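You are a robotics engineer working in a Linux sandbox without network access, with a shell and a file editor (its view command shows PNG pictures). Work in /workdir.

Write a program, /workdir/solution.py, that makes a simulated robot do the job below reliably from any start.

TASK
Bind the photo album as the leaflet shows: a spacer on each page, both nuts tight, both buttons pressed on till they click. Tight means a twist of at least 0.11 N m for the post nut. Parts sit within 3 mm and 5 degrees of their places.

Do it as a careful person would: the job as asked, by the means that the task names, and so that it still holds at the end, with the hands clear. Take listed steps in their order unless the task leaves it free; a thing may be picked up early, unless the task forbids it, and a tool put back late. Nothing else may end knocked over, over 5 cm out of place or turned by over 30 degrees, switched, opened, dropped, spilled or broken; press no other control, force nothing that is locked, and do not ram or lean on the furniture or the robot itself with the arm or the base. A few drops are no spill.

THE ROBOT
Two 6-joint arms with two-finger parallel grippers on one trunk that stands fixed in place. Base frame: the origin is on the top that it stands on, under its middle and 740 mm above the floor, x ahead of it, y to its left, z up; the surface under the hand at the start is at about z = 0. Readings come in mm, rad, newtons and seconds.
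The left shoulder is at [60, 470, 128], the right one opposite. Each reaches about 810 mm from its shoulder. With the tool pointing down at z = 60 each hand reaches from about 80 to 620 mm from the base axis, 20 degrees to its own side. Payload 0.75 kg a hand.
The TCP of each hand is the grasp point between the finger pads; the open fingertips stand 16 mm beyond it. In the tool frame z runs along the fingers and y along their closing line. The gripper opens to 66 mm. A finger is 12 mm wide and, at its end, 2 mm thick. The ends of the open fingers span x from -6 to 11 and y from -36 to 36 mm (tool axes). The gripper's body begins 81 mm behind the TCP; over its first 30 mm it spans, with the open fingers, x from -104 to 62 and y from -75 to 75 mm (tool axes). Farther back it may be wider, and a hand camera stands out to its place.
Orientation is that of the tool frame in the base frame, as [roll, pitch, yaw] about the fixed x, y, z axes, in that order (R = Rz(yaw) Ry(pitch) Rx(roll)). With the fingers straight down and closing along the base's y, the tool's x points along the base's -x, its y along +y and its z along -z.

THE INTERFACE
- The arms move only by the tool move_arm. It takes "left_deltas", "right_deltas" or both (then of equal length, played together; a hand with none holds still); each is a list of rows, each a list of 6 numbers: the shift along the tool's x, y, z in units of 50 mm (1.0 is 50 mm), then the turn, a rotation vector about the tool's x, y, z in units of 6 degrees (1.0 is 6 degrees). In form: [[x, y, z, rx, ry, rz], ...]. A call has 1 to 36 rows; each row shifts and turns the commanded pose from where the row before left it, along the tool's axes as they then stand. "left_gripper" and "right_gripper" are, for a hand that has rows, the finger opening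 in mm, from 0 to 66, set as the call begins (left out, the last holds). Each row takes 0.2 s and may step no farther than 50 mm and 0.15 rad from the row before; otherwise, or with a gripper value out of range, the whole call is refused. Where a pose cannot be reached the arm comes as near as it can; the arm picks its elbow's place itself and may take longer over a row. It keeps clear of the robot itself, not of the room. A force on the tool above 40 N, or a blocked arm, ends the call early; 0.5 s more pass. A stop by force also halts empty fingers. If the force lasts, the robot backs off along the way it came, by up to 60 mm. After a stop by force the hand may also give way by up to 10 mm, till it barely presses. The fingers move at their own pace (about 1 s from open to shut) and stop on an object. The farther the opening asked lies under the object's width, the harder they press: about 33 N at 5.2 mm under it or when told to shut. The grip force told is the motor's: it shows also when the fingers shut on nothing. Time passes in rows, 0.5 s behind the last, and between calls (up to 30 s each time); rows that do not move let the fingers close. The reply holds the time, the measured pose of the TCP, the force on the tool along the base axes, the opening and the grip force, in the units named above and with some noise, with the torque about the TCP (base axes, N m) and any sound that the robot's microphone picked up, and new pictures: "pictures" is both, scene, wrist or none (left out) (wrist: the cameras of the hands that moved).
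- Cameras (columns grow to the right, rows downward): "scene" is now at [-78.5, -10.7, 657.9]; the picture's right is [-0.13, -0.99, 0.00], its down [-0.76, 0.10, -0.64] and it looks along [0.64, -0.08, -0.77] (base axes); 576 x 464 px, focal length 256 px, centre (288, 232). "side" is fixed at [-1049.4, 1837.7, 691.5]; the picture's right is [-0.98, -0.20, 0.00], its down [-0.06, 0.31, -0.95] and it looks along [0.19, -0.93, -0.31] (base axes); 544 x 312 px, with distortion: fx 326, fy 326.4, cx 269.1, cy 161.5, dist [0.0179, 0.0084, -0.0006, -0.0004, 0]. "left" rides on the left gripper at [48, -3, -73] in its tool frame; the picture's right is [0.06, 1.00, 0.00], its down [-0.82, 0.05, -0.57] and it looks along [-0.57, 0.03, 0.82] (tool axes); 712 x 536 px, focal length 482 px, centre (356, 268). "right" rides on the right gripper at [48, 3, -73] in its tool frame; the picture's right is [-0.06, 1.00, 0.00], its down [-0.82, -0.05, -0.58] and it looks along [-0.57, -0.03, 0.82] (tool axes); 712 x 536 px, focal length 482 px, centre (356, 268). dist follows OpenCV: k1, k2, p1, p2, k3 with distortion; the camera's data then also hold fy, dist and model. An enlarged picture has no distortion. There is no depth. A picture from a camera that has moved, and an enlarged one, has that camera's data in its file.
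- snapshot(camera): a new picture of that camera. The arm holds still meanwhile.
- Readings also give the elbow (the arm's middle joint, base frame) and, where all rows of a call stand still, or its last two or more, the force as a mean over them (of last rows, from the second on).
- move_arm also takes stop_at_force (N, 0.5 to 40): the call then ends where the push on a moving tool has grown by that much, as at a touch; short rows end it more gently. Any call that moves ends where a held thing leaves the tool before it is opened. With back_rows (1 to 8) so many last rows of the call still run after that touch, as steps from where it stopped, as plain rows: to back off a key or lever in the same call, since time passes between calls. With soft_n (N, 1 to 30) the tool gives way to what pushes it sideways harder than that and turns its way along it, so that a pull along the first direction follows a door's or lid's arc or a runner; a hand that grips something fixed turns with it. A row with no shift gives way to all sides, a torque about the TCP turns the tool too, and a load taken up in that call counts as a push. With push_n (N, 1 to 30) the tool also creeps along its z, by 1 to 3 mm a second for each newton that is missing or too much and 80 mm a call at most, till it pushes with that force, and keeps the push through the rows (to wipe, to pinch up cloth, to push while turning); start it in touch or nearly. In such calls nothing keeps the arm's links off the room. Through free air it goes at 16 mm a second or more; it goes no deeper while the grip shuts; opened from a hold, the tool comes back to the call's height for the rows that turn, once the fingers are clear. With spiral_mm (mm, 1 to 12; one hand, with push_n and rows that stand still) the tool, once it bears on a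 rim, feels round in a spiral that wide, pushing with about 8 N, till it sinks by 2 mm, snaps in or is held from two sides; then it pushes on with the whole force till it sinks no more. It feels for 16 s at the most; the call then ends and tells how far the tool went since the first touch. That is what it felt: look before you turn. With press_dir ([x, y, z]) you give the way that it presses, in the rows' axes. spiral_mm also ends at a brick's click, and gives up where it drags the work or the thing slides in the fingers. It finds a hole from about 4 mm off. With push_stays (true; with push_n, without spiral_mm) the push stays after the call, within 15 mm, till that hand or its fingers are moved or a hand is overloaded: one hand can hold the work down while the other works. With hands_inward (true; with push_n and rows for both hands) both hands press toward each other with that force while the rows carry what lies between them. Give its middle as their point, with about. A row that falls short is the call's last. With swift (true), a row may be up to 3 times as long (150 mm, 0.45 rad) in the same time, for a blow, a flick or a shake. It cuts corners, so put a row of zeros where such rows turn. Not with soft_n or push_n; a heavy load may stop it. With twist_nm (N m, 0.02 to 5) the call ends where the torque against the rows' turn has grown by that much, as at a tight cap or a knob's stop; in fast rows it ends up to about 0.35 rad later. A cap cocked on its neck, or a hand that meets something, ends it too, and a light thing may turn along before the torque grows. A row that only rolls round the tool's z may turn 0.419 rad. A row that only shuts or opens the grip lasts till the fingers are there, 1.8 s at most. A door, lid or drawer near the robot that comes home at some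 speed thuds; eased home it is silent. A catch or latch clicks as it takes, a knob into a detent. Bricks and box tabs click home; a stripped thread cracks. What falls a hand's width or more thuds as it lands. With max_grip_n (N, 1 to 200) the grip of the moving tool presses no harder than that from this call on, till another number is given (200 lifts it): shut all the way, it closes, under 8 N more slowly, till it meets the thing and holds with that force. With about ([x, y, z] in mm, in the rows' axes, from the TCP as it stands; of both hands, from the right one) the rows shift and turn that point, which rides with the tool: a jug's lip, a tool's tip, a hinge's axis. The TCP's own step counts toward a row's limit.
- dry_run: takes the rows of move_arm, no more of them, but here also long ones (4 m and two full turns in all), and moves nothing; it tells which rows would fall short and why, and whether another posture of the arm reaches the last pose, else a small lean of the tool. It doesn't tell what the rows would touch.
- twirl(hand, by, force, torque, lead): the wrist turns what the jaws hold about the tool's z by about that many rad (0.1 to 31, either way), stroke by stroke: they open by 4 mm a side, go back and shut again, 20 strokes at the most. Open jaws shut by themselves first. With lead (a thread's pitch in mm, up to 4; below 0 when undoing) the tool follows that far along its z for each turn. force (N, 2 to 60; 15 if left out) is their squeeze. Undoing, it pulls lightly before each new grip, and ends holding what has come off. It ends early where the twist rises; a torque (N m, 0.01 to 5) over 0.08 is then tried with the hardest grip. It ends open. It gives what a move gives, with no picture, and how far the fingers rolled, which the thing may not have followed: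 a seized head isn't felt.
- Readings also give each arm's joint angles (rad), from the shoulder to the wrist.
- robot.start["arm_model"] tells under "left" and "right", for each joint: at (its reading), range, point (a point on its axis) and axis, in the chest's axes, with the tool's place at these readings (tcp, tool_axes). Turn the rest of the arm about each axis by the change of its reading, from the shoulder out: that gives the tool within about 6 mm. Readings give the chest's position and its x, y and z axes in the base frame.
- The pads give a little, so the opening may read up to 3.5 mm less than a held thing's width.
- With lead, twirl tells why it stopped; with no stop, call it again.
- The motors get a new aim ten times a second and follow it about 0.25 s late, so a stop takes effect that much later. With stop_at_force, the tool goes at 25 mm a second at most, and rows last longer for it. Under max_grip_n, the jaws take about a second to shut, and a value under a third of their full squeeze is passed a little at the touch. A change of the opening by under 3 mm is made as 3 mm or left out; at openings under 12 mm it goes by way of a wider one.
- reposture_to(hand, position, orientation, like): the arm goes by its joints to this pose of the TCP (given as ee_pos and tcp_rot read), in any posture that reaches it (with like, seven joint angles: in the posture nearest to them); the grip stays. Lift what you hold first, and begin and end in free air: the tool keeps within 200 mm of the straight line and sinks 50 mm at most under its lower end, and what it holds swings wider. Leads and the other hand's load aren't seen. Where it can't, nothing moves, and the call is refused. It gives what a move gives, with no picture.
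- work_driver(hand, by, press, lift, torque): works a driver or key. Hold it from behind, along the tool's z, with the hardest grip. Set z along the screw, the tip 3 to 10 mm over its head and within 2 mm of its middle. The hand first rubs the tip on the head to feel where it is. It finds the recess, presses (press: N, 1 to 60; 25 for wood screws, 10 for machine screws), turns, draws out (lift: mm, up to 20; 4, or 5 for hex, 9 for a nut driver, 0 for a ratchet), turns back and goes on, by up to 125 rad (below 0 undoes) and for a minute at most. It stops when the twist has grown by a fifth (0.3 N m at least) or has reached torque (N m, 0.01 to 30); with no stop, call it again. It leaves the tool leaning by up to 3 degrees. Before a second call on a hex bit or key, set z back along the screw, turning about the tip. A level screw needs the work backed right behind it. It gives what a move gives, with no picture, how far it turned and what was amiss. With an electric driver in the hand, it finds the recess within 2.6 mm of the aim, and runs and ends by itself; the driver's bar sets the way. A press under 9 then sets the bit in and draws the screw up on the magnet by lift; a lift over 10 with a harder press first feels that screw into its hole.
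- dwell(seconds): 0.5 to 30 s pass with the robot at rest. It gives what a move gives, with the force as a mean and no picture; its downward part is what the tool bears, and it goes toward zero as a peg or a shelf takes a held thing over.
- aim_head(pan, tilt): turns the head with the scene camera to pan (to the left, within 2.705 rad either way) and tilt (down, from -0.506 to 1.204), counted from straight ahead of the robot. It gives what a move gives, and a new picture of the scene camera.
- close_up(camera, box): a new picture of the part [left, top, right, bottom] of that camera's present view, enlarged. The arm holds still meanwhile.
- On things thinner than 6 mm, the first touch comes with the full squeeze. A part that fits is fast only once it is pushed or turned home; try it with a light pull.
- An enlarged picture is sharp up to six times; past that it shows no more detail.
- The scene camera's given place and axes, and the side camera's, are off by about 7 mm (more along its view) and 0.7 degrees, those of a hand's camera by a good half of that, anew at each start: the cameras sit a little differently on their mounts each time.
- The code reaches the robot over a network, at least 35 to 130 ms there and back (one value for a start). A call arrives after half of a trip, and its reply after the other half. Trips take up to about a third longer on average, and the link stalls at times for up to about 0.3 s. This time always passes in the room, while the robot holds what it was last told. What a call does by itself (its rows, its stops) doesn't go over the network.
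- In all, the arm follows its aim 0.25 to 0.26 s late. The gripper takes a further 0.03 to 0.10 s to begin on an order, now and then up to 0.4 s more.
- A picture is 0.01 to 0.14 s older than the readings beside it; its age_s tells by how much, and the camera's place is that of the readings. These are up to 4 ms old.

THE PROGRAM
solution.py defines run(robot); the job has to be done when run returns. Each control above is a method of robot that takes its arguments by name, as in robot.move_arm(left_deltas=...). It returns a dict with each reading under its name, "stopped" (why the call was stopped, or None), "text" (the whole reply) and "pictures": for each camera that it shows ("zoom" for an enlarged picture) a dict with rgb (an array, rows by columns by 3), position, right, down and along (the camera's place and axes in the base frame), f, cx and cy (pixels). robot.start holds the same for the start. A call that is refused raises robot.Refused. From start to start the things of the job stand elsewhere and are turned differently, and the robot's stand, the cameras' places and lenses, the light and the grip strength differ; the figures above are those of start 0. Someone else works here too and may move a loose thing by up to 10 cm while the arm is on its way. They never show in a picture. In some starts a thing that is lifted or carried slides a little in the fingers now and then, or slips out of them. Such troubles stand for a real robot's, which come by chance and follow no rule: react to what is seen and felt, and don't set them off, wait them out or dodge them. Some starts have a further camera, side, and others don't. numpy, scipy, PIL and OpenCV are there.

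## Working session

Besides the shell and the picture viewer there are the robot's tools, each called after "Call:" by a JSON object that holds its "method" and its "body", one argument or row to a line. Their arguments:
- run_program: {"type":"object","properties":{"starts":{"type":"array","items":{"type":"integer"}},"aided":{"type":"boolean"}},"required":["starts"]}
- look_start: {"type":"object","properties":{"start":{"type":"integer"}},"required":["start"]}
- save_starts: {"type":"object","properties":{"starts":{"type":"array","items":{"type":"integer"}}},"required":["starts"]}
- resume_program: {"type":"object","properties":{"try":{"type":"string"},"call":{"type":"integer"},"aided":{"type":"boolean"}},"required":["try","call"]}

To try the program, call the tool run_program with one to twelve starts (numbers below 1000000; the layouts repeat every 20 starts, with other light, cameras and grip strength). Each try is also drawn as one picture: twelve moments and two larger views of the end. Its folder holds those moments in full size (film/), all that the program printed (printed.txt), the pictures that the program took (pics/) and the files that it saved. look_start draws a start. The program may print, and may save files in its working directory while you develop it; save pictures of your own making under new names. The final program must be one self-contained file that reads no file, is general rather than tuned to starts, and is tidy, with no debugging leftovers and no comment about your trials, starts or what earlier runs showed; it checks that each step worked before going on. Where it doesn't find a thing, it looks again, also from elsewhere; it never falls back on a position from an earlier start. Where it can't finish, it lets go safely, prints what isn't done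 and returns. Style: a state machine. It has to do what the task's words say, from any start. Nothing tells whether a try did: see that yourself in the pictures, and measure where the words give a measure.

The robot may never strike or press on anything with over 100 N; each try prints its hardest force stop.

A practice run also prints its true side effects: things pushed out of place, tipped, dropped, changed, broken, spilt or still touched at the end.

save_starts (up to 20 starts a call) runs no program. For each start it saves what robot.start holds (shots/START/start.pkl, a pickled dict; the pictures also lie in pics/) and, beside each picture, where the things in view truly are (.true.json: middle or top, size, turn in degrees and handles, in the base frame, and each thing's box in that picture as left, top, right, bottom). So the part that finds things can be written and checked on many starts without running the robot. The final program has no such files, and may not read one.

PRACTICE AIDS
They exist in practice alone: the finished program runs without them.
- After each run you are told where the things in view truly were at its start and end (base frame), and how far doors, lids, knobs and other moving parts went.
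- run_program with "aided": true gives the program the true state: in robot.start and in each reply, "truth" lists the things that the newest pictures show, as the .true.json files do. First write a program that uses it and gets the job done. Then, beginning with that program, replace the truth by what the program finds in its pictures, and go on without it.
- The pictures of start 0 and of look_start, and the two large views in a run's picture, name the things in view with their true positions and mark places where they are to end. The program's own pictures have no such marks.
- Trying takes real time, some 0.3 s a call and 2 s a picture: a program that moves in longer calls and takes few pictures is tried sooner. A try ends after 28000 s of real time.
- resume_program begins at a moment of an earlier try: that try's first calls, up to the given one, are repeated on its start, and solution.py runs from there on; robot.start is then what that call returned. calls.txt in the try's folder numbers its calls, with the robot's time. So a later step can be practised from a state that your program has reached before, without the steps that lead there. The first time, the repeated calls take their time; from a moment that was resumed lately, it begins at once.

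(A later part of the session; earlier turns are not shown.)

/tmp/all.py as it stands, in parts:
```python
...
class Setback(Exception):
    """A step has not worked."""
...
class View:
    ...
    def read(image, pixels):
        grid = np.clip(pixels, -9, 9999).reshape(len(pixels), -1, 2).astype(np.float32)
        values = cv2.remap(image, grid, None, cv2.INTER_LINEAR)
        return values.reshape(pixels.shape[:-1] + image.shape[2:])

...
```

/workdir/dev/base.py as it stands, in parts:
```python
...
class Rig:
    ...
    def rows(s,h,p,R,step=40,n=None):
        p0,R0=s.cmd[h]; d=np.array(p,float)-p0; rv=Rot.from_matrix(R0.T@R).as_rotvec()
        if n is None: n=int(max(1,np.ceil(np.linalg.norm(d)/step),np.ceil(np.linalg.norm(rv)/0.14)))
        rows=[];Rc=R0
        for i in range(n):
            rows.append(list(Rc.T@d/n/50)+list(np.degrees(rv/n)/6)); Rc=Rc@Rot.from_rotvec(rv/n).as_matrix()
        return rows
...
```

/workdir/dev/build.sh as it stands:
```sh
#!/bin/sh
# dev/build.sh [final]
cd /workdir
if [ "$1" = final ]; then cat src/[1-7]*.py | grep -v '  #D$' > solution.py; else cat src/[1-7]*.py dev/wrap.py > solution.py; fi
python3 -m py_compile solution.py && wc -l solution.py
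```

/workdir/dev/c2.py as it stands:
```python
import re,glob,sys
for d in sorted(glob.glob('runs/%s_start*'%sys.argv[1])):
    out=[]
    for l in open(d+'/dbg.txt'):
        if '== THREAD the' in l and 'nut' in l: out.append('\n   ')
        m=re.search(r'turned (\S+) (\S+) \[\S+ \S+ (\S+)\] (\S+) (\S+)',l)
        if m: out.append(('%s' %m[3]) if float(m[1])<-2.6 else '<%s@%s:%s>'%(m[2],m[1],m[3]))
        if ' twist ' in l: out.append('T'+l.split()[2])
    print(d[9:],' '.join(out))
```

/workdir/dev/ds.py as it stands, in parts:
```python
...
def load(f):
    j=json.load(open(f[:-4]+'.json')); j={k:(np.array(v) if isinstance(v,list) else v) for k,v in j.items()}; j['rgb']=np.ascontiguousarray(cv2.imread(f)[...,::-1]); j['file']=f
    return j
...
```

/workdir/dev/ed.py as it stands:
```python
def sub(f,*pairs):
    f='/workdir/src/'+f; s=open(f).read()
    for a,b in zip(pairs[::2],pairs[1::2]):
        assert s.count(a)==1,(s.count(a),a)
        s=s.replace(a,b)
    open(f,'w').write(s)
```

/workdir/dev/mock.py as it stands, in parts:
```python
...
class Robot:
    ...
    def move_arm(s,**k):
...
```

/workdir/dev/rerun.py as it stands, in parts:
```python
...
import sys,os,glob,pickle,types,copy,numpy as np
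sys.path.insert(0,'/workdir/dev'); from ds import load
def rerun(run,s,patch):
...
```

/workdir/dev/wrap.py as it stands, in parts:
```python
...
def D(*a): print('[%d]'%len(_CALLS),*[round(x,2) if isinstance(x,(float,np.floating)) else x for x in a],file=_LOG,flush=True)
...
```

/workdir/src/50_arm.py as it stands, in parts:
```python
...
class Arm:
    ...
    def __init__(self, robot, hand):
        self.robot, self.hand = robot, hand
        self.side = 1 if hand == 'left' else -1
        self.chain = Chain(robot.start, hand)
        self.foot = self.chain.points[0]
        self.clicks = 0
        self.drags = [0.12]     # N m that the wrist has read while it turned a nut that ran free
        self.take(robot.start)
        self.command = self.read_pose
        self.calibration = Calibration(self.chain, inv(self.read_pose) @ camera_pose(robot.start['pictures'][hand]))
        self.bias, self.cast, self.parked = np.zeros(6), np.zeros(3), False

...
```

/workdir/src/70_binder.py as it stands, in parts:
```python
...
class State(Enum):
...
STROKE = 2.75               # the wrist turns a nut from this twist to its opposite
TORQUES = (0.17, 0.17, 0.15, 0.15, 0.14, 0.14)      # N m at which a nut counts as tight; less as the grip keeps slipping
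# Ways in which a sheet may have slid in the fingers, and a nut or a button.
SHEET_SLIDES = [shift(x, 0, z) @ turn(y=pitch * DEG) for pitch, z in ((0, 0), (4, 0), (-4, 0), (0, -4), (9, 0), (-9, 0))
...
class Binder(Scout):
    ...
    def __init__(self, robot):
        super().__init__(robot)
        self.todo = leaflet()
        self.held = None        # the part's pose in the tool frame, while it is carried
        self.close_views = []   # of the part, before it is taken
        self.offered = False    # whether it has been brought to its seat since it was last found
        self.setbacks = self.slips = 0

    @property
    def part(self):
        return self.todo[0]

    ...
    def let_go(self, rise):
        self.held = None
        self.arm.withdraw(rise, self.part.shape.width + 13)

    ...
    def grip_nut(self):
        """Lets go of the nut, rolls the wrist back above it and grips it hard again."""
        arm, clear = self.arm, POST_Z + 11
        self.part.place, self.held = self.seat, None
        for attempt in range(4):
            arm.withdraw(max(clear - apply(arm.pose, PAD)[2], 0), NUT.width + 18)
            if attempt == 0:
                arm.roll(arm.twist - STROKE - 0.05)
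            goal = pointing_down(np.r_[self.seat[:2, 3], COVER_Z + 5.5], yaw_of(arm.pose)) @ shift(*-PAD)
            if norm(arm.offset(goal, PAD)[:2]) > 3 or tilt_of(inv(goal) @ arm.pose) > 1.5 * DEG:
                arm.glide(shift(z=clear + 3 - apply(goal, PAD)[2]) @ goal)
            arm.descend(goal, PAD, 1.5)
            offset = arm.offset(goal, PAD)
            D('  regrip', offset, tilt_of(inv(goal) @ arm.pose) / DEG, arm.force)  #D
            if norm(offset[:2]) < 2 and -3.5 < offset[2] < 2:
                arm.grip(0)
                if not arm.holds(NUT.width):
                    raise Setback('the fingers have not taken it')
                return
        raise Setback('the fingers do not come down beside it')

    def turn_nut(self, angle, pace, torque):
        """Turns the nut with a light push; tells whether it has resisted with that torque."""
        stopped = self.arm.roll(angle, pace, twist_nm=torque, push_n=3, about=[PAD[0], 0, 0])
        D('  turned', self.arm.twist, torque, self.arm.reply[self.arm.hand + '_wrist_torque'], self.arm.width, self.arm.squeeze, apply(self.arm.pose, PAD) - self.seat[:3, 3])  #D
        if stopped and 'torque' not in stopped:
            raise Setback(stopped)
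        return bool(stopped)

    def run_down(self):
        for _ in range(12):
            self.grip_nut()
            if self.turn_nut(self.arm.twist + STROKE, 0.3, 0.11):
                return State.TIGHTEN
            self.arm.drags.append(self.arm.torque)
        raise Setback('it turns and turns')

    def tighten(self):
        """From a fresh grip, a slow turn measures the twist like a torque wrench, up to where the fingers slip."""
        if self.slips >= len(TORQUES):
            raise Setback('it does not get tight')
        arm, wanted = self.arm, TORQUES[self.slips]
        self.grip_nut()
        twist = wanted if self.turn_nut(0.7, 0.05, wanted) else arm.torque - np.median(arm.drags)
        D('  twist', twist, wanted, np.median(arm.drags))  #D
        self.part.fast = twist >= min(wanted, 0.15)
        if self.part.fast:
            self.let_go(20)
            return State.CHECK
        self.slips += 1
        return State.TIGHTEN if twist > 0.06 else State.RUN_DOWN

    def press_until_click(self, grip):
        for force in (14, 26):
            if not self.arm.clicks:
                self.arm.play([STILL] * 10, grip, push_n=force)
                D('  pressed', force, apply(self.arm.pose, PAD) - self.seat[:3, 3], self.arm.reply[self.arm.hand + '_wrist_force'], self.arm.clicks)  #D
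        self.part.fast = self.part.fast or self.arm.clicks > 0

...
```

```bash
cd /workdir && cat dev/mkres.py; sed -n '436,443p' runs/025_start38/calls.txt | cut -c1-220; grep -n "twist_nm" runs/025_start35/calls.txt | cut -c1-60 | head -12; grep -n "turned" runs/025_start35/dbg.txt | head -9; sed -n '/development wrapper/,$p' solution.py
```

```text
# usage: mkres.py run program.py [state.pkl] -> solution.py with the start's model and the saved state inlined
import sys,pickle,base64,glob,json
run,prog=sys.argv[1:3]; st=int(run.split('start')[1])
start=pickle.load(open('shots/%d/start.pkl'%st,'rb'))
for p in start['pictures'].values(): p.pop('rgb')
cal=pickle.load(open('runs/%s/%s'%(run,sys.argv[3] if len(sys.argv)>3 else 'cal.pkl'),'rb'))
truth=json.load(open('shots/%d/pics/000_scene.true.json'%st))['things']
blob=base64.b64encode(pickle.dumps((start,cal,truth))).decode()
src=''.join(open(f).read() for f in sorted(glob.glob('src/[1-5]*.py')))
src+='''
import pickle as _pk,base64 as _b
START,CAL,TRUTH=_pk.loads(_b.b64decode(%r))
def restore(robot):
    now=robot.start; robot.start=START; arms={h:Arm(robot,h) for h in('left','right')}
    for h,a in arms.items(): a.calibration.numbers,a.bias,a.command,_=CAL[h]; a.take(now)
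    return arms
def keep(name,arms,**k): _pk.dump(dict(CAL,**k,**{h:(a.calibration.numbers,a.bias,a.command,a.calibration.nominal_mount) for h,a in arms.items()}),open(name+'.pkl','wb')); D('KEPT',name)
'''%blob
open('solution.py','w').write(src+open(prog).read()+open('dev/wrap.py').read())
compile(open('solution.py').read(),'s','exec')
436 731.1 s move_arm
437 732.0 s move_arm
438 732.8 s move_arm
439 733.5 s move_arm
440 735.3 s move_arm
441 743.3 s move_arm
442 745.1 s move_arm
443 745.8 s move_arm
438:[381]   turned -2.73 0.11 [-0.21, 0.08, 0.08] 18.5 33.2 [  0.75   0.51 -10.05]
448:[392]   turned -2.74 0.11 [0.05, 0.16, 0.17] 18.5 32.5 [ 1.3   0.53 -8.11]
455:[400]   turned -2.74 0.11 [0.1, 0.12, 0.15] 18.5 32.5 [ 1.49  0.38 -9.  ]
462:[408]   turned -2.75 0.11 [0.17, -0.03, 0.12] 18.5 33.2 [ 0.64  0.5  -8.87]
478:[424]   turned -2.74 0.11 [0.22, 0.03, 0.13] 18.5 33.0 [  0.51   0.81 -10.19]
487:[434]   turned -2.74 0.11 [0.17, 0.02, 0.12] 18.5 33.0 [ 2.33 -0.42 -9.3 ]
497:[444]   turned -2.33 0.11 [0.14, -0.02, -0.22] 18.5 33.3 [ 1.69  0.22 -9.34]
509:[455]   turned 2.1 0.17 [-0.15, 0.12, 0.31] 18.5 33.6 [ 0.93 -0.44 -8.54]
584:[522]   turned -2.74 0.11 [-0.13, 0.07, 0.05] 18.5 32.9 [ 0.69  0.63 -9.8 ]
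# ---- development wrapper
import pickle as _pk, traceback as _tb, time as _time
np.set_printoptions(precision=2,suppress=True,linewidth=220)
_LOG=open('dbg.txt','w'); _CALLS=[]
def D(*a): print('[%d]'%len(_CALLS),*[round(x,2) if isinstance(x,(float,np.floating)) else x for x in a],file=_LOG,flush=True)
def fmt(s): return np.r_[s[:3],np.degrees(s[3:])]
class _Spy:
    def __init__(s,r): s._r=r; s.start=r.start; s.Refused=r.Refused; s.last=r.start
    def __getattr__(s,n):
        f=getattr(s._r,n)
        def g(**k):
            r=f(**k); s.last=r
            _CALLS.append((n,k,{a:b for a,b in r.items() if a!='pictures'}))
            odd={a:b for a,b in r.items() if not a.startswith(('left','right','chest','head')) and a not in('clock','text','pictures','truth') and b is not None}
            if odd: D('  reply',n,odd)
            return r
        return g
_run=run
def run(robot):
    try: _run(_Spy(robot))
    except Exception: D(_tb.format_exc()); print(_tb.format_exc()[-700:])
    finally: _pk.dump(_CALLS,open('calls.pkl','wb'))
```

```bash
cd /workdir && cat > solution.py <<'E'
import numpy as np
def run(robot):
    r=robot.start; h='left' if r['left_gripper_force']>5 else 'right'
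    def yaw(r):
        T=[t for t in r['truth'] if 'nut' in t['name'] and t['centre'][2]>50 and (t['centre'][1]>0)==(h=='left')]
        return T[0]['yaw'],T[0]['centre'][2]
    def roll(a,n,**k): return robot.move_arm(**{h+'_deltas':[[0,0,0,0,0,a/n/6]]*n},about=[2.5,0,0],**k)
    r=roll(0,1,pictures='wrist'); last=yaw(r)[0]; tot=1902; j0=r[h+'_joint angles'][6]
    out=[]
    for a,n in [(60,4)]*3+[(2.5,1)]*54:
        r=roll(a,n,push_n=3); y=yaw(r)[0]; tot+=(last-y+90)%360-90; last=y
        out.append('%d/%d:%.2f'%(tot,1902-np.degrees(r[h+'_joint angles'][6]-j0),r[h+'_wrist_torque'][2]))
    print(' '.join(out)); print(r['text'])
E
```

```text
(no output)
```

Call:
{"method": "resume_program", "body": {
  "try": "025_start38",
  "call": 440,
  "aided": true
}}

```text
start 38: the program ran to its end; ended at 782 s after 58 calls; force stops 0; side effects: al nut0 is still touched; picture: runs/026_start38/film.png
truly, at the start (base frame, mm): album page middle [360.0, -282.0, 19.0], turned -90.0 degrees; spacer strip middle [405.0, 392.0, 18.0], turned 0.0 degrees; album page middle [270.0, 222.0, 19.0], turned -90.0 degrees; spacer strip middle [405.0, 362.0, 18.0], turned 0.0 degrees; album page middle [450.0, 222.0, 19.0], turned -90.0 degrees; spacer strip middle [405.0, 332.0, 18.0], turned 0.0 degrees; album page middle [270.0, -282.0, 19.0], turned -90.0 degrees; spacer strip middle [405.0, -398.0, 18.0], turned 0.0 degrees; album page middle [360.0, 222.0, 19.0], turned -90.0 degrees; spacer strip middle [405.0, -440.0, 18.0], turned 0.0 degrees; front cover middle [450.0, -282.0, 21.0], turned -90.0 degrees; post nut middle [292.0, 370.0, 14.0], turned -90.0 degrees; post nut middle [173.0, 207.0, 7.0], turned -127.0 degrees; snap button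 middle [335.0, -479.0, 6.0], turned -57.0 degrees; snap button middle [165.0, -231.0, 6.0], turned -178.0 degrees; back cover middle [375.0, -30.0, 39.0], turned -90.0 degrees
truly, at the end (base frame, mm): album page middle [375.0, -31.0, 24.0], turned -90.0 degrees; spacer strip middle [397.0, -31.0, 25.0], turned -90.0 degrees; album page middle [376.0, -31.0, 29.0], turned -90.0 degrees; spacer strip middle [397.0, -31.0, 30.0], turned -90.0 degrees; album page middle [375.0, -31.0, 34.0], turned -90.0 degrees; spacer strip middle [397.0, -30.0, 45.0], turned -90.0 degrees; album page middle [375.0, -30.0, 39.0], turned -91.0 degrees; spacer strip middle [397.0, -31.0, 35.0], turned 90.0 degrees; album page middle [375.0, -30.0, 44.0], turned -91.0 degrees; spacer strip middle [397.0, -30.0, 40.0], turned 90.0 degrees; front cover middle [375.0, -30.0, 51.0], turned -90.0 degrees; post nut middle [398.0, 29.0, 57.0], turned -136.0 degrees; post nut middle [173.0, 207.0, 7.0], turned -127.0 degrees; snap button middle [335.0, -479.0, 6.0], turned -57.0 degrees; snap button middle [165.0, -231.0, 6.0], turned -178.0 degrees; back cover middle [375.0, -30.0, 39.0], turned -90.0 degrees
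1961/1961:0.00 2021/2021:0.07 2081/2081:0.10 2083/2083:0.06 2086/2086:0.12 2088/2088:0.08 2090/2091:0.13 2093/2093:0.11 2096/2096:0.09 2098/2098:0.09 2100/2101:0.11 2103/2103:0.12 2106/2106:0.10 2108/2108:0.08 2110/2110:0.10 2113/2113:0.10 2115/2115:0.12 2118/2118:0.10 2120/2120:0.12 2123/2123:0.11 2126/2126:0.11 2128/2128:0.13 2130/2130:0.11 2133/2133:0.12 2136/2135:0.08 2138/2138:0.13 2141/2141:0.09 2143/2143:0.13 2146/2146:0.05 2148/2148:0.15 2151/2151:0.10 2153/2153:0.11 2155/2156:0.17 2158/2158:0.17 2160/2161:0.14 2162/2163:0.12 2165/2166:0.14 2167/2168:0.19 2169/2170:0.18 2171/2173:0.15 2173/2175:0.21 2175/2178:0.20 2177/2181:0.19 2179/2183:0.23 2180/2185:0.18 2182/2188:0.20 2184/2190:0.23 2186/2193:0.23 2188/2196:0.25 2190/2198:0.16 2192/2200:0.25 2194/2203:0.23 2195/2205:0.20 2195/2208:0.19 2196/2211:0.23 2196/2213:0.21 2196/2216:0.16
clock: 782.0
left_ee_pos: [393.9, 28.7, 72.0]
left_tcp_rot: [3.068, 0.003, -0.451]
left_wrist_force: [5.2, -6.7, 7.3]
left_wrist_torque: [0.12, 0.06, 0.16]
left_gripper_width: 18.8
left_gripper_force: 24.7
left_joint angles: [0.899, 0.757, 0.0, 0.929, 0.068, 1.428, -2.704]
left_elbow: [215.0, 274.9, 304.9]
right_ee_pos: [238.7, -338.8, 187.8]
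right_tcp_rot: [-3.131, -0.024, 3.073]
right_wrist_force: [-0.7, -0.4, 0.2]
right_wrist_torque: [0.0, 0.0, -0.01]
right_gripper_width: 66.0
right_gripper_force: 0.1
right_joint angles: [0.627, -0.429, 0.0, 2.128, 0.007, 1.47, 0.695]
right_elbow: [3.1, -511.1, 426.0]
left joints allow a turn about the tool's z of: [0.349, -5.76]
chest position: [0.0, 0.0, 128.0]
chest axes: [[1.0, 0.0, 0.0001], [0.0, 1.0, 0.0], [-0.0001, 0.0, 1.0]]
head pan, tilt: [0.0, 0.902]
```

```bash
cd /workdir && cat > dev/c4.py <<'E'
import re,glob,sys,pickle,numpy as np
for run in sys.argv[1:]:
  for d in sorted(glob.glob('runs/%s_start*'%run)):
    C=pickle.load(open(d+'/calls.pkl','rb')); o={}
    for i,(n,k,r) in enumerate(C):
        if n!='move_arm': continue
        h='left' if 'left_deltas' in k else 'right'; rows=np.array(k[h+'_deltas']); t=r[h+'_wrist_torque'][2]
        if r['stopped']: continue
        if 'twist_nm' in k:
            if k['twist_nm']<.12: o.setdefault((h,'nut'),[]).append(t)
        elif not rows[:,:5].any() and rows[-1,5]<-1: o.setdefault((h,'back'),[]).append(t)
        elif rows[-1,5]>.3 and r[h+'_tcp_rot'][0]**2>9: o.setdefault((h,'fwd'),[]).append(t)
    print(d[5:],' '.join('%s-%s %.3f(%d)'%(k[0][0],k[1],np.median(v),len(v)) for k,v in sorted(o.items())))
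E
python3 dev/c4.py 024 025
```

```text
024_start0 l-back -0.085(8) l-fwd 0.090(5) l-nut 0.100(6) r-back -0.060(8) r-fwd 0.080(11) r-nut 0.090(6)
024_start1 l-back -0.055(8) l-fwd 0.085(6) l-nut 0.100(6) r-back -0.080(11) r-fwd 0.090(8) r-nut 0.110(7)
024_start11 l-back -0.080(8) l-fwd 0.085(4) l-nut 0.090(6) r-back -0.070(9) r-fwd 0.090(8) r-nut 0.110(7)
024_start13 l-back -0.050(11) l-fwd 0.070(5) l-nut 0.065(6) r-back -0.065(8) r-fwd 0.090(5) r-nut 0.095(6)
024_start14 l-back -0.075(8) l-fwd 0.090(5) l-nut 0.110(6) r-back -0.060(8) r-fwd 0.070(8) r-nut 0.090(6)
024_start16 l-back -0.070(16) l-fwd 0.090(5) l-nut 0.085(6) r-back -0.050(8) r-fwd 0.050(5) r-nut 0.080(6)
024_start17 l-back -0.050(10) l-fwd 0.060(5) l-nut 0.090(6) r-back -0.070(14) r-fwd 0.080(8) r-nut 0.095(6)
024_start19 l-back -0.060(13) l-fwd 0.070(5) l-nut 0.105(6) r-back -0.050(10) r-fwd 0.075(8) r-nut 0.095(6)
024_start3 l-back -0.050(8) l-fwd 0.080(6) l-nut 0.075(6) r-back -0.070(8) r-fwd 0.100(9) r-nut 0.110(6)
024_start5 l-back -0.060(15) l-fwd 0.060(5) l-nut 0.080(6) r-back -0.050(10) r-fwd 0.060(9) r-nut 0.060(6)
024_start6 l-back -0.070(11) l-fwd 0.090(7) l-nut 0.095(6) r-fwd 0.070(4)
024_start8 l-back -0.050(8) l-fwd 0.090(5) l-nut 0.070(6) r-back -0.060(9) r-fwd 0.080(7) r-nut 0.110(6)
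025_start0 l-back -0.075(8) l-fwd 0.080(4) l-nut 0.115(6) r-back -0.065(8) r-fwd 0.080(9) r-nut 0.100(6)
025_start22 l-back -0.060(10) l-fwd 0.075(4) l-nut 0.080(7) r-back -0.065(8) r-fwd 0.090(7) r-nut 0.105(6)
025_start24 l-back -0.060(8) l-fwd 0.070(5) l-nut 0.080(6) r-back -0.050(8) r-fwd 0.080(8) r-nut 0.090(6)
025_start27 l-back -0.070(9) l-fwd 0.065(4) l-nut 0.100(6) r-back -0.050(11) r-fwd 0.070(9) r-nut 0.090(7)
025_start28 l-back -0.040(8) l-fwd 0.055(4) l-nut 0.070(6) r-back -0.075(8) r-fwd 0.080(7) r-nut 0.095(6)
025_start29 l-back -0.070(8) l-fwd 0.075(4) l-nut 0.105(6) r-back -0.075(8) r-fwd 0.070(10) r-nut 0.100(6)
025_start30 l-back -0.060(8) l-fwd 0.070(5) l-nut 0.060(6) r-back -0.070(10) r-fwd 0.090(7) r-nut 0.095(6)
025_start32 l-back -0.075(8) l-fwd 0.080(4) l-nut 0.075(6) r-back -0.070(8) r-fwd 0.070(9) r-nut 0.080(6)
025_start33 l-back -0.060(8) l-fwd 0.050(4) l-nut 0.085(6) r-back -0.065(8) r-fwd 0.090(7) r-nut 0.110(6)
025_start35 l-back -0.095(8) l-fwd 0.070(5) l-nut 0.125(6) r-back -0.080(10) r-fwd 0.090(9) r-nut 0.090(6)
025_start38 l-back -0.050(17) l-fwd 0.070(5) l-nut 0.095(6) r-fwd 0.090(4)
025_start6 l-back -0.060(8) l-fwd 0.090(4) l-nut 0.080(6) r-back -0.060(8) r-fwd 0.070(7) r-nut 0.080(6)
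```

```bash
cd /workdir && cat > /tmp/e2.py <<'E'
import sys; sys.path.insert(0,'/workdir/dev')
from ed import sub
s=open('/workdir/src/70_binder.py').read()
old=s[s.index('    def tighten(self):'):s.index('    def press_until_click')]
sub('70_binder.py',old,'''    def tighten(self):
        """Slow turns from fresh grips measure the twist like a torque wrench, up to where the fingers slip."""
        arm, twists = self.arm, []
        for torque in TORQUES:
            self.grip_nut()
            twists.append(torque if self.turn_nut(0.7, 0.05, torque) else arm.torque - np.median(arm.drags))
            D('  twist', twists[-1], torque, np.median(arm.drags))  #D
            if not 0.07 < twists[-1] < torque:
                break
        if np.mean(twists[-2:]) < TIGHT:
            raise Setback('it is not tight yet')
        self.part.fast = True
        self.let_go(20)
        return State.CHECK

''',
'''TORQUES = (0.17, 0.17, 0.15, 0.15, 0.14, 0.14)      # N m at which a nut counts as tight; less as the grip keeps slipping
''','''TIGHT = 0.11                # N m
TORQUES = (0.17, 0.17, 0.16, 0.15)      # at which the last turns of a nut aim, to leave a margin
''',
'''            if self.turn_nut(self.arm.twist + STROKE, 0.3, 0.11):
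                return State.TIGHTEN
            self.arm.drags.append(self.arm.torque)
''','''            if self.turn_nut(self.arm.twist + STROKE, 0.3, TIGHT):
                return State.TIGHTEN
''',
'''                arm.roll(arm.twist - STROKE - 0.05)
''','''                arm.roll(arm.twist - STROKE - 0.05)
                arm.drags.append(abs(arm.torque))
''',
'''        self.offered = False    # whether it has been brought to its seat since it was last found
        self.setbacks = self.slips = 0
''','''        self.offered = False    # whether it has been brought to its seat since it was last found
        self.setbacks = 0
''',
'''        self.setbacks = self.slips = 0
        self.offered = False
''','''        self.setbacks, self.offered = 0, False
''')
sub('50_arm.py','''        self.drags = [0.12]     # N m that the wrist has read while it turned a nut that ran free
''','''        self.drags = []         # N m that the wrist has taken to roll in free air
''')
E
python3 /tmp/e2.py; grep -v "sink\|rise" runs/025_start27/dbg.txt | sed -n '/LOCATE the spacer on the green/,/LOCATE the purple/p' | cut -c1-170; echo;  grep -v "sink\|rise" runs/025_start33/dbg.txt | sed -n '/LOCATE the spacer on the orange/,/LOCATE the yellow page/p' | cut -c1-170; grep -c STALL runs/025*/dbg.txt; grep -c "== PUSH" runs/025*/dbg.txt; grep -h "== PUSH" runs/025*/dbg.txt
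```

```text
[237] == LOCATE the spacer on the green page clock 406.1
[239] examine the spacer on the green page [ 386.  -405.5   19.5] -> 0.98 93 1.0 kraft [ 385.52 -405.77   20.63] 0.07 179.14
[239] == PICK the spacer on the green page clock 416.6
[245] down [-0.06 -1.43 -1.65] [1.3 0.2 2.5]
[246] shut 13.5 15.7 [-1.28 -1.66 -2.9 ]
[248] == THREAD the spacer on the green page clock 426.4
[250] held 0.51 44 0.58 [  0.64   3.98 -14.16   2.64  -9.24  -2.15] 13.5 16.1
[250] SETBACK it is not seen in the fingers
[250] == RECOVER the spacer on the green page clock 431.4
[251] == SET_DOWN the spacer on the green page clock 433.4
[259] set [ 0.97 -0.36  2.  ] [-3.2  0.6 16.6]
[260] == LOCATE the spacer on the green page clock 445.1
[262] examine the spacer on the green page [ 385.52 -405.77   20.63] -> 0.99 93 1.0 kraft [ 386.02 -407.04   20.59] 0.16 179.98
[262] == PICK the spacer on the green page clock 448.0
[268] down [-0.42 -0.53 -0.48] [0.5 0.8 3.1]
[269] shut 13.5 16.0 [-1.17 -0.73 -1.36]
[271] == THREAD the spacer on the green page clock 457.4
[273] held 0.99 73 0.96 [ 0.01  0.18 -0.28  0.34  0.13  0.51] 13.5 16.0
[279] held 0.92 60 0.76 [ 0.11 -0.18  1.41  2.44  1.56  0.13] 13.5 16.8
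[279]   holes [ 0.47  0.74 -0.41  0.35  0.8  -3.95] [False  True] [0.3 0.5 2.8]
[281] held 0.96 55 0.86 [-0.04  0.11  0.67 -1.41  0.59 -0.08] 13.5 16.2
[281]   holes [-1.44 -1.74 -6.16 -0.92 -1.69 -9.88] [ True  True] [-1.6 -1.6  1.1]
[281] == LOWER the spacer on the green page clock 469.2
[282] lowered [-0.74 -0.18  0.97] [-0.9  0.4  1.5]
[284] == CHECK the spacer on the green page clock 472.6
[285] seat 0.98 96 0.93 kraft [ 0.49 -0.38  0.15 -0.8  -0.04  0.14]
[285] == LOCATE the purple page clock 473.8

[126] == LOCATE the spacer on the orange page clock 251.5
[128] examine the spacer on the orange page [417.5 353.5  19.5] -> 0.98 96 1.0 kraft [418.19 353.39  20.32] 0.28 0.74
[128] == PICK the spacer on the orange page clock 262.5
[134] down [-0.8  -0.02 -0.94] [ 1.5 -1.3  2.1]
[135] shut 13.7 14.5 [-2.08  0.6  -1.8 ]
[136]   reply move_arm {'stopped': 'stopped in row 3 (left hand): the held thing left the tool; the commanded pose is now the measured one', 'stopped in row 3 (left hand)
[136] SETBACK it has left the fingers
[136] == RECOVER the spacer on the orange page clock 271.4
[137] == LOCATE the spacer on the orange page clock 273.1
[139] examine the spacer on the orange page [417.77 353.45  11.  ] -> 1.0 98 1.0 kraft [415.24 354.2   20.12] 0.02 1.72
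[139] == PICK the spacer on the orange page clock 276.0
[145] down [ 0.6   0.52 -1.15] [ 0.6 -0.9  2.6]
[146] shut 13.7 14.3 [ 0.05  1.04 -2.26]
[148] == THREAD the spacer on the orange page clock 285.1
[150] held 0.97 56 0.93 [ 0.14  0.61 -0.14  0.68 -0.11 -0.37] 13.7 14.4
[156] held 0.9 52 0.86 [-0.22  0.01  0.14 -0.06  0.2   0.01] 13.7 14.6
[156]   holes [-0.08  0.74 -2.98  0.06  0.75 -3.72] [ True  True] [  8.  -11.5   1.5]
[156] == LOWER the spacer on the orange page clock 294.7
[161] lowered [0.52 0.76 0.42] [ 1.6 -4.3  0.4]
[163] == CHECK the spacer on the orange page clock 302.3
[164] seat 0.99 97 1.0 kraft [-0.68  0.37  0.32 -0.96  0.05 -0.06]
[164] == LOCATE the yellow page clock 303.4
runs/025_start0/dbg.txt:1
runs/025_start22/dbg.txt:2
runs/025_start24/dbg.txt:1
runs/025_start27/dbg.txt:1
runs/025_start28/dbg.txt:1
runs/025_start29/dbg.txt:2
runs/025_start30/dbg.txt:2
runs/025_start32/dbg.txt:0
runs/025_start33/dbg.txt:0
runs/025_start35/dbg.txt:1
runs/025_start38/dbg.txt:1
runs/025_start6/dbg.txt:2
runs/025_start0/dbg.txt:0
runs/025_start22/dbg.txt:0
runs/025_start24/dbg.txt:0
runs/025_start27/dbg.txt:0
runs/025_start28/dbg.txt:0
runs/025_start29/dbg.txt:2
runs/025_start30/dbg.txt:0
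runs/025_start32/dbg.txt:0
runs/025_start33/dbg.txt:0
runs/025_start35/dbg.txt:1
runs/025_start38/dbg.txt:0
runs/025_start6/dbg.txt:0
[219] == PUSH the spacer on the yellow page clock 386.9
[278] == PUSH the spacer on the green page clock 470.0
[339] == PUSH the front cover clock 560.5
```

View /workdir/runs/025_start35/film.png

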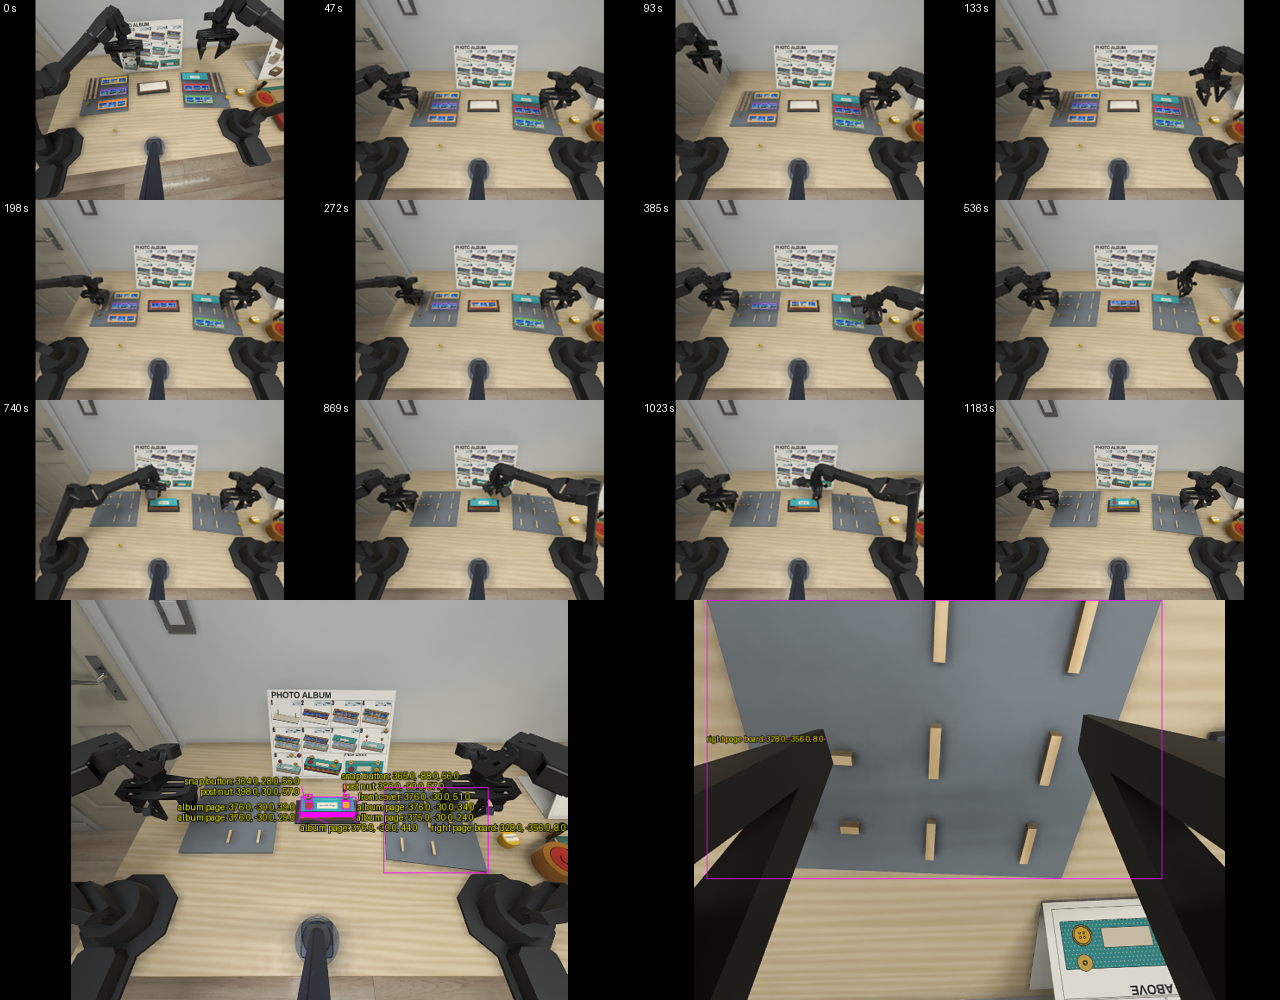

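```bash
cd /workdir; dev/build.sh final; awk 'length>120{print FILENAME": "FNR": "length": "$0}' src/* | grep -v "#D$"
```

```text
1483 solution.py
src/30_vision.py: 92: 122:     profile = np.median(view.read(view.rgb, lines[:, :, None] + np.linspace(-1, 1, 7)[:, None] * along[:, None, None]), 2)
src/30_vision.py: 136: 127:             parts = [edge_errors(view, pose, shape.points[rows], pixels, normals) for view, rows, pixels, normals, _ in traces]
src/30_vision.py: 190: 122:     """The four holes in a button's face, where they seem to lie in the plane of the pose, in order round their middle."""
src/30_vision.py: 207: 129:     """Betters a button's pose by the holes in its face, which tell its lean better than its outline; None if they don't show."""
src/40_body.py: 48: 123:     PRIOR = np.r_[0.03, 0.008, 0.01, 0.05, 0.035, 0.04, [0.003] * 4, [5.0] * 3, [0.005] * 3, 15.0, 15.0, 1.5, 0.004, 0.004]
src/50_arm.py: 191: 122:         """Comes down on the goal until the point is within slack of its height, or the tool is held up with the force."""
src/60_scout.py: 40: 121:                      (90, 0, 115, 17, 0, 0), (90, 0, 115, -17, 0, 0), (60, -45, 150, 0, 0, 90), (90, 10, 135, 0, 0, -35),
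src/60_scout.py: 86: 134:         flatter = shift(*pose[:3, 3]) @ turn(*-tilt * np.clip(1 - 0.3 / max(norm(tilt), 1e-6), 0, 1)) @ pose_of(rotation=pose[:3, :3])
src/60_scout.py: 87: 128:         return self.along(arm, flatter, (SHEET_GRIPS[len(part.misses) % len(SHEET_GRIPS)], 0, PAD[2] - part.shape.height - 3.5))
src/60_scout.py: 183: 123:         return propose(self.views, shape, part.colour, *TABLE, z, [0] if shape.round else ALL_ROUND, 3, 0.25, self.vacated)
src/60_scout.py: 189: 126:         views = [arm.look(arm.around(bearing + side / distance, distance, 230, 15 * DEG), grip=OPEN) for side in (-90, 0, 90)]
src/60_scout.py: 193: 121:             yield from propose(views, shape, part.colour, low, high, z + shape.height, [0] if shape.round else ALL_ROUND,
src/60_scout.py: 216: 132:             mounted = any(done.shape is part.shape and norm((fit.pose - self.album @ done.seat)[:3, 3]) < 4.5 + 8 * done.shape.round
src/60_scout.py: 219: 121:                 part.place = fit.pose if tilt_of(fit.pose) > (8 if part.shape.round else 2) * DEG else levelled(fit.pose)
src/60_scout.py: 234: 122:         options = [(arm.distance(grasp) + 60 * abs(arm.twist_at(grasp)), arm, pose, grasp) for arm, pose, grasp in options
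src/60_scout.py: 257: 132:         goals = [arm.upright(place[:3, 3]) @ turn(x=lean) @ shift(z=-height) for lean, height in ((0.6, 115), (-0.6, 115), (0, 90))]
src/60_scout.py: 263: 125:                 for guess in propose(views, shape, part.colour, place[:2, 3] - 20, place[:2, 3] + 20, z + shape.height, [0])]
src/60_scout.py: 277: 121:         disc = [radius * np.array([np.cos(way), np.sin(way), 0]) for radius in range(0, 46, 5) for way in ALL_ROUND[::3]]
src/60_scout.py: 279: 122:         cost = clutter(hues_at([view], spots[:, None] + disc), self.bare) + 0.002 * np.maximum(np.array(stretch) - 505, 0)
src/70_binder.py: 95: 127:         """For each bearing of the tool, how much of the ground under the open fingers is not that on which the part stands."""
src/70_binder.py: 98: 125:         patch = [(x, side * (shape.width / 2 + y), 0) for x in range(-9, 10, 3) for y in range(4, 13, 2) for side in (1, -1)]
src/70_binder.py: 101: 123:         hues = hues_at(self.close_views, np.array([apply(level((*place[:2, 3], bottom + 4), yaw), patch) for yaw in yaws]))
src/70_binder.py: 120: 123:             costs[index] += 0.02 * abs(arm.twist_at(grasp)) + 1.5 * np.arccos(np.clip(-grasp[:3, 2] @ place[:3, 2], -1, 1))
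src/70_binder.py: 180: 124:             fit = best_fit([view], shape, part.colour, [guess @ slide for slide in ROUND_SLIDES], spread(2, 2, 0.3, 1), 2.5)
src/70_binder.py: 344: 125:         goal = pointing_down(np.r_[spot[:2], self.seat[2, 3]], yaw_of(self.along(arm, self.album, (0, 0, 0)))) @ shift(*-PAD)
src/70_binder.py: 364: 122:             guesses = [shift(z=z) @ self.seat @ spine @ turn(roll * DEG, pitch * DEG) @ inv(spine) for roll in (0, 10, 20)
src/70_binder.py: 366: 128:             sigma, positions = spread(2, 3, 3, 1), [(x, part.seat[1, 3], z + part.seat[2, 3]) for x, z in ((63, 88), (80, 115))]
```

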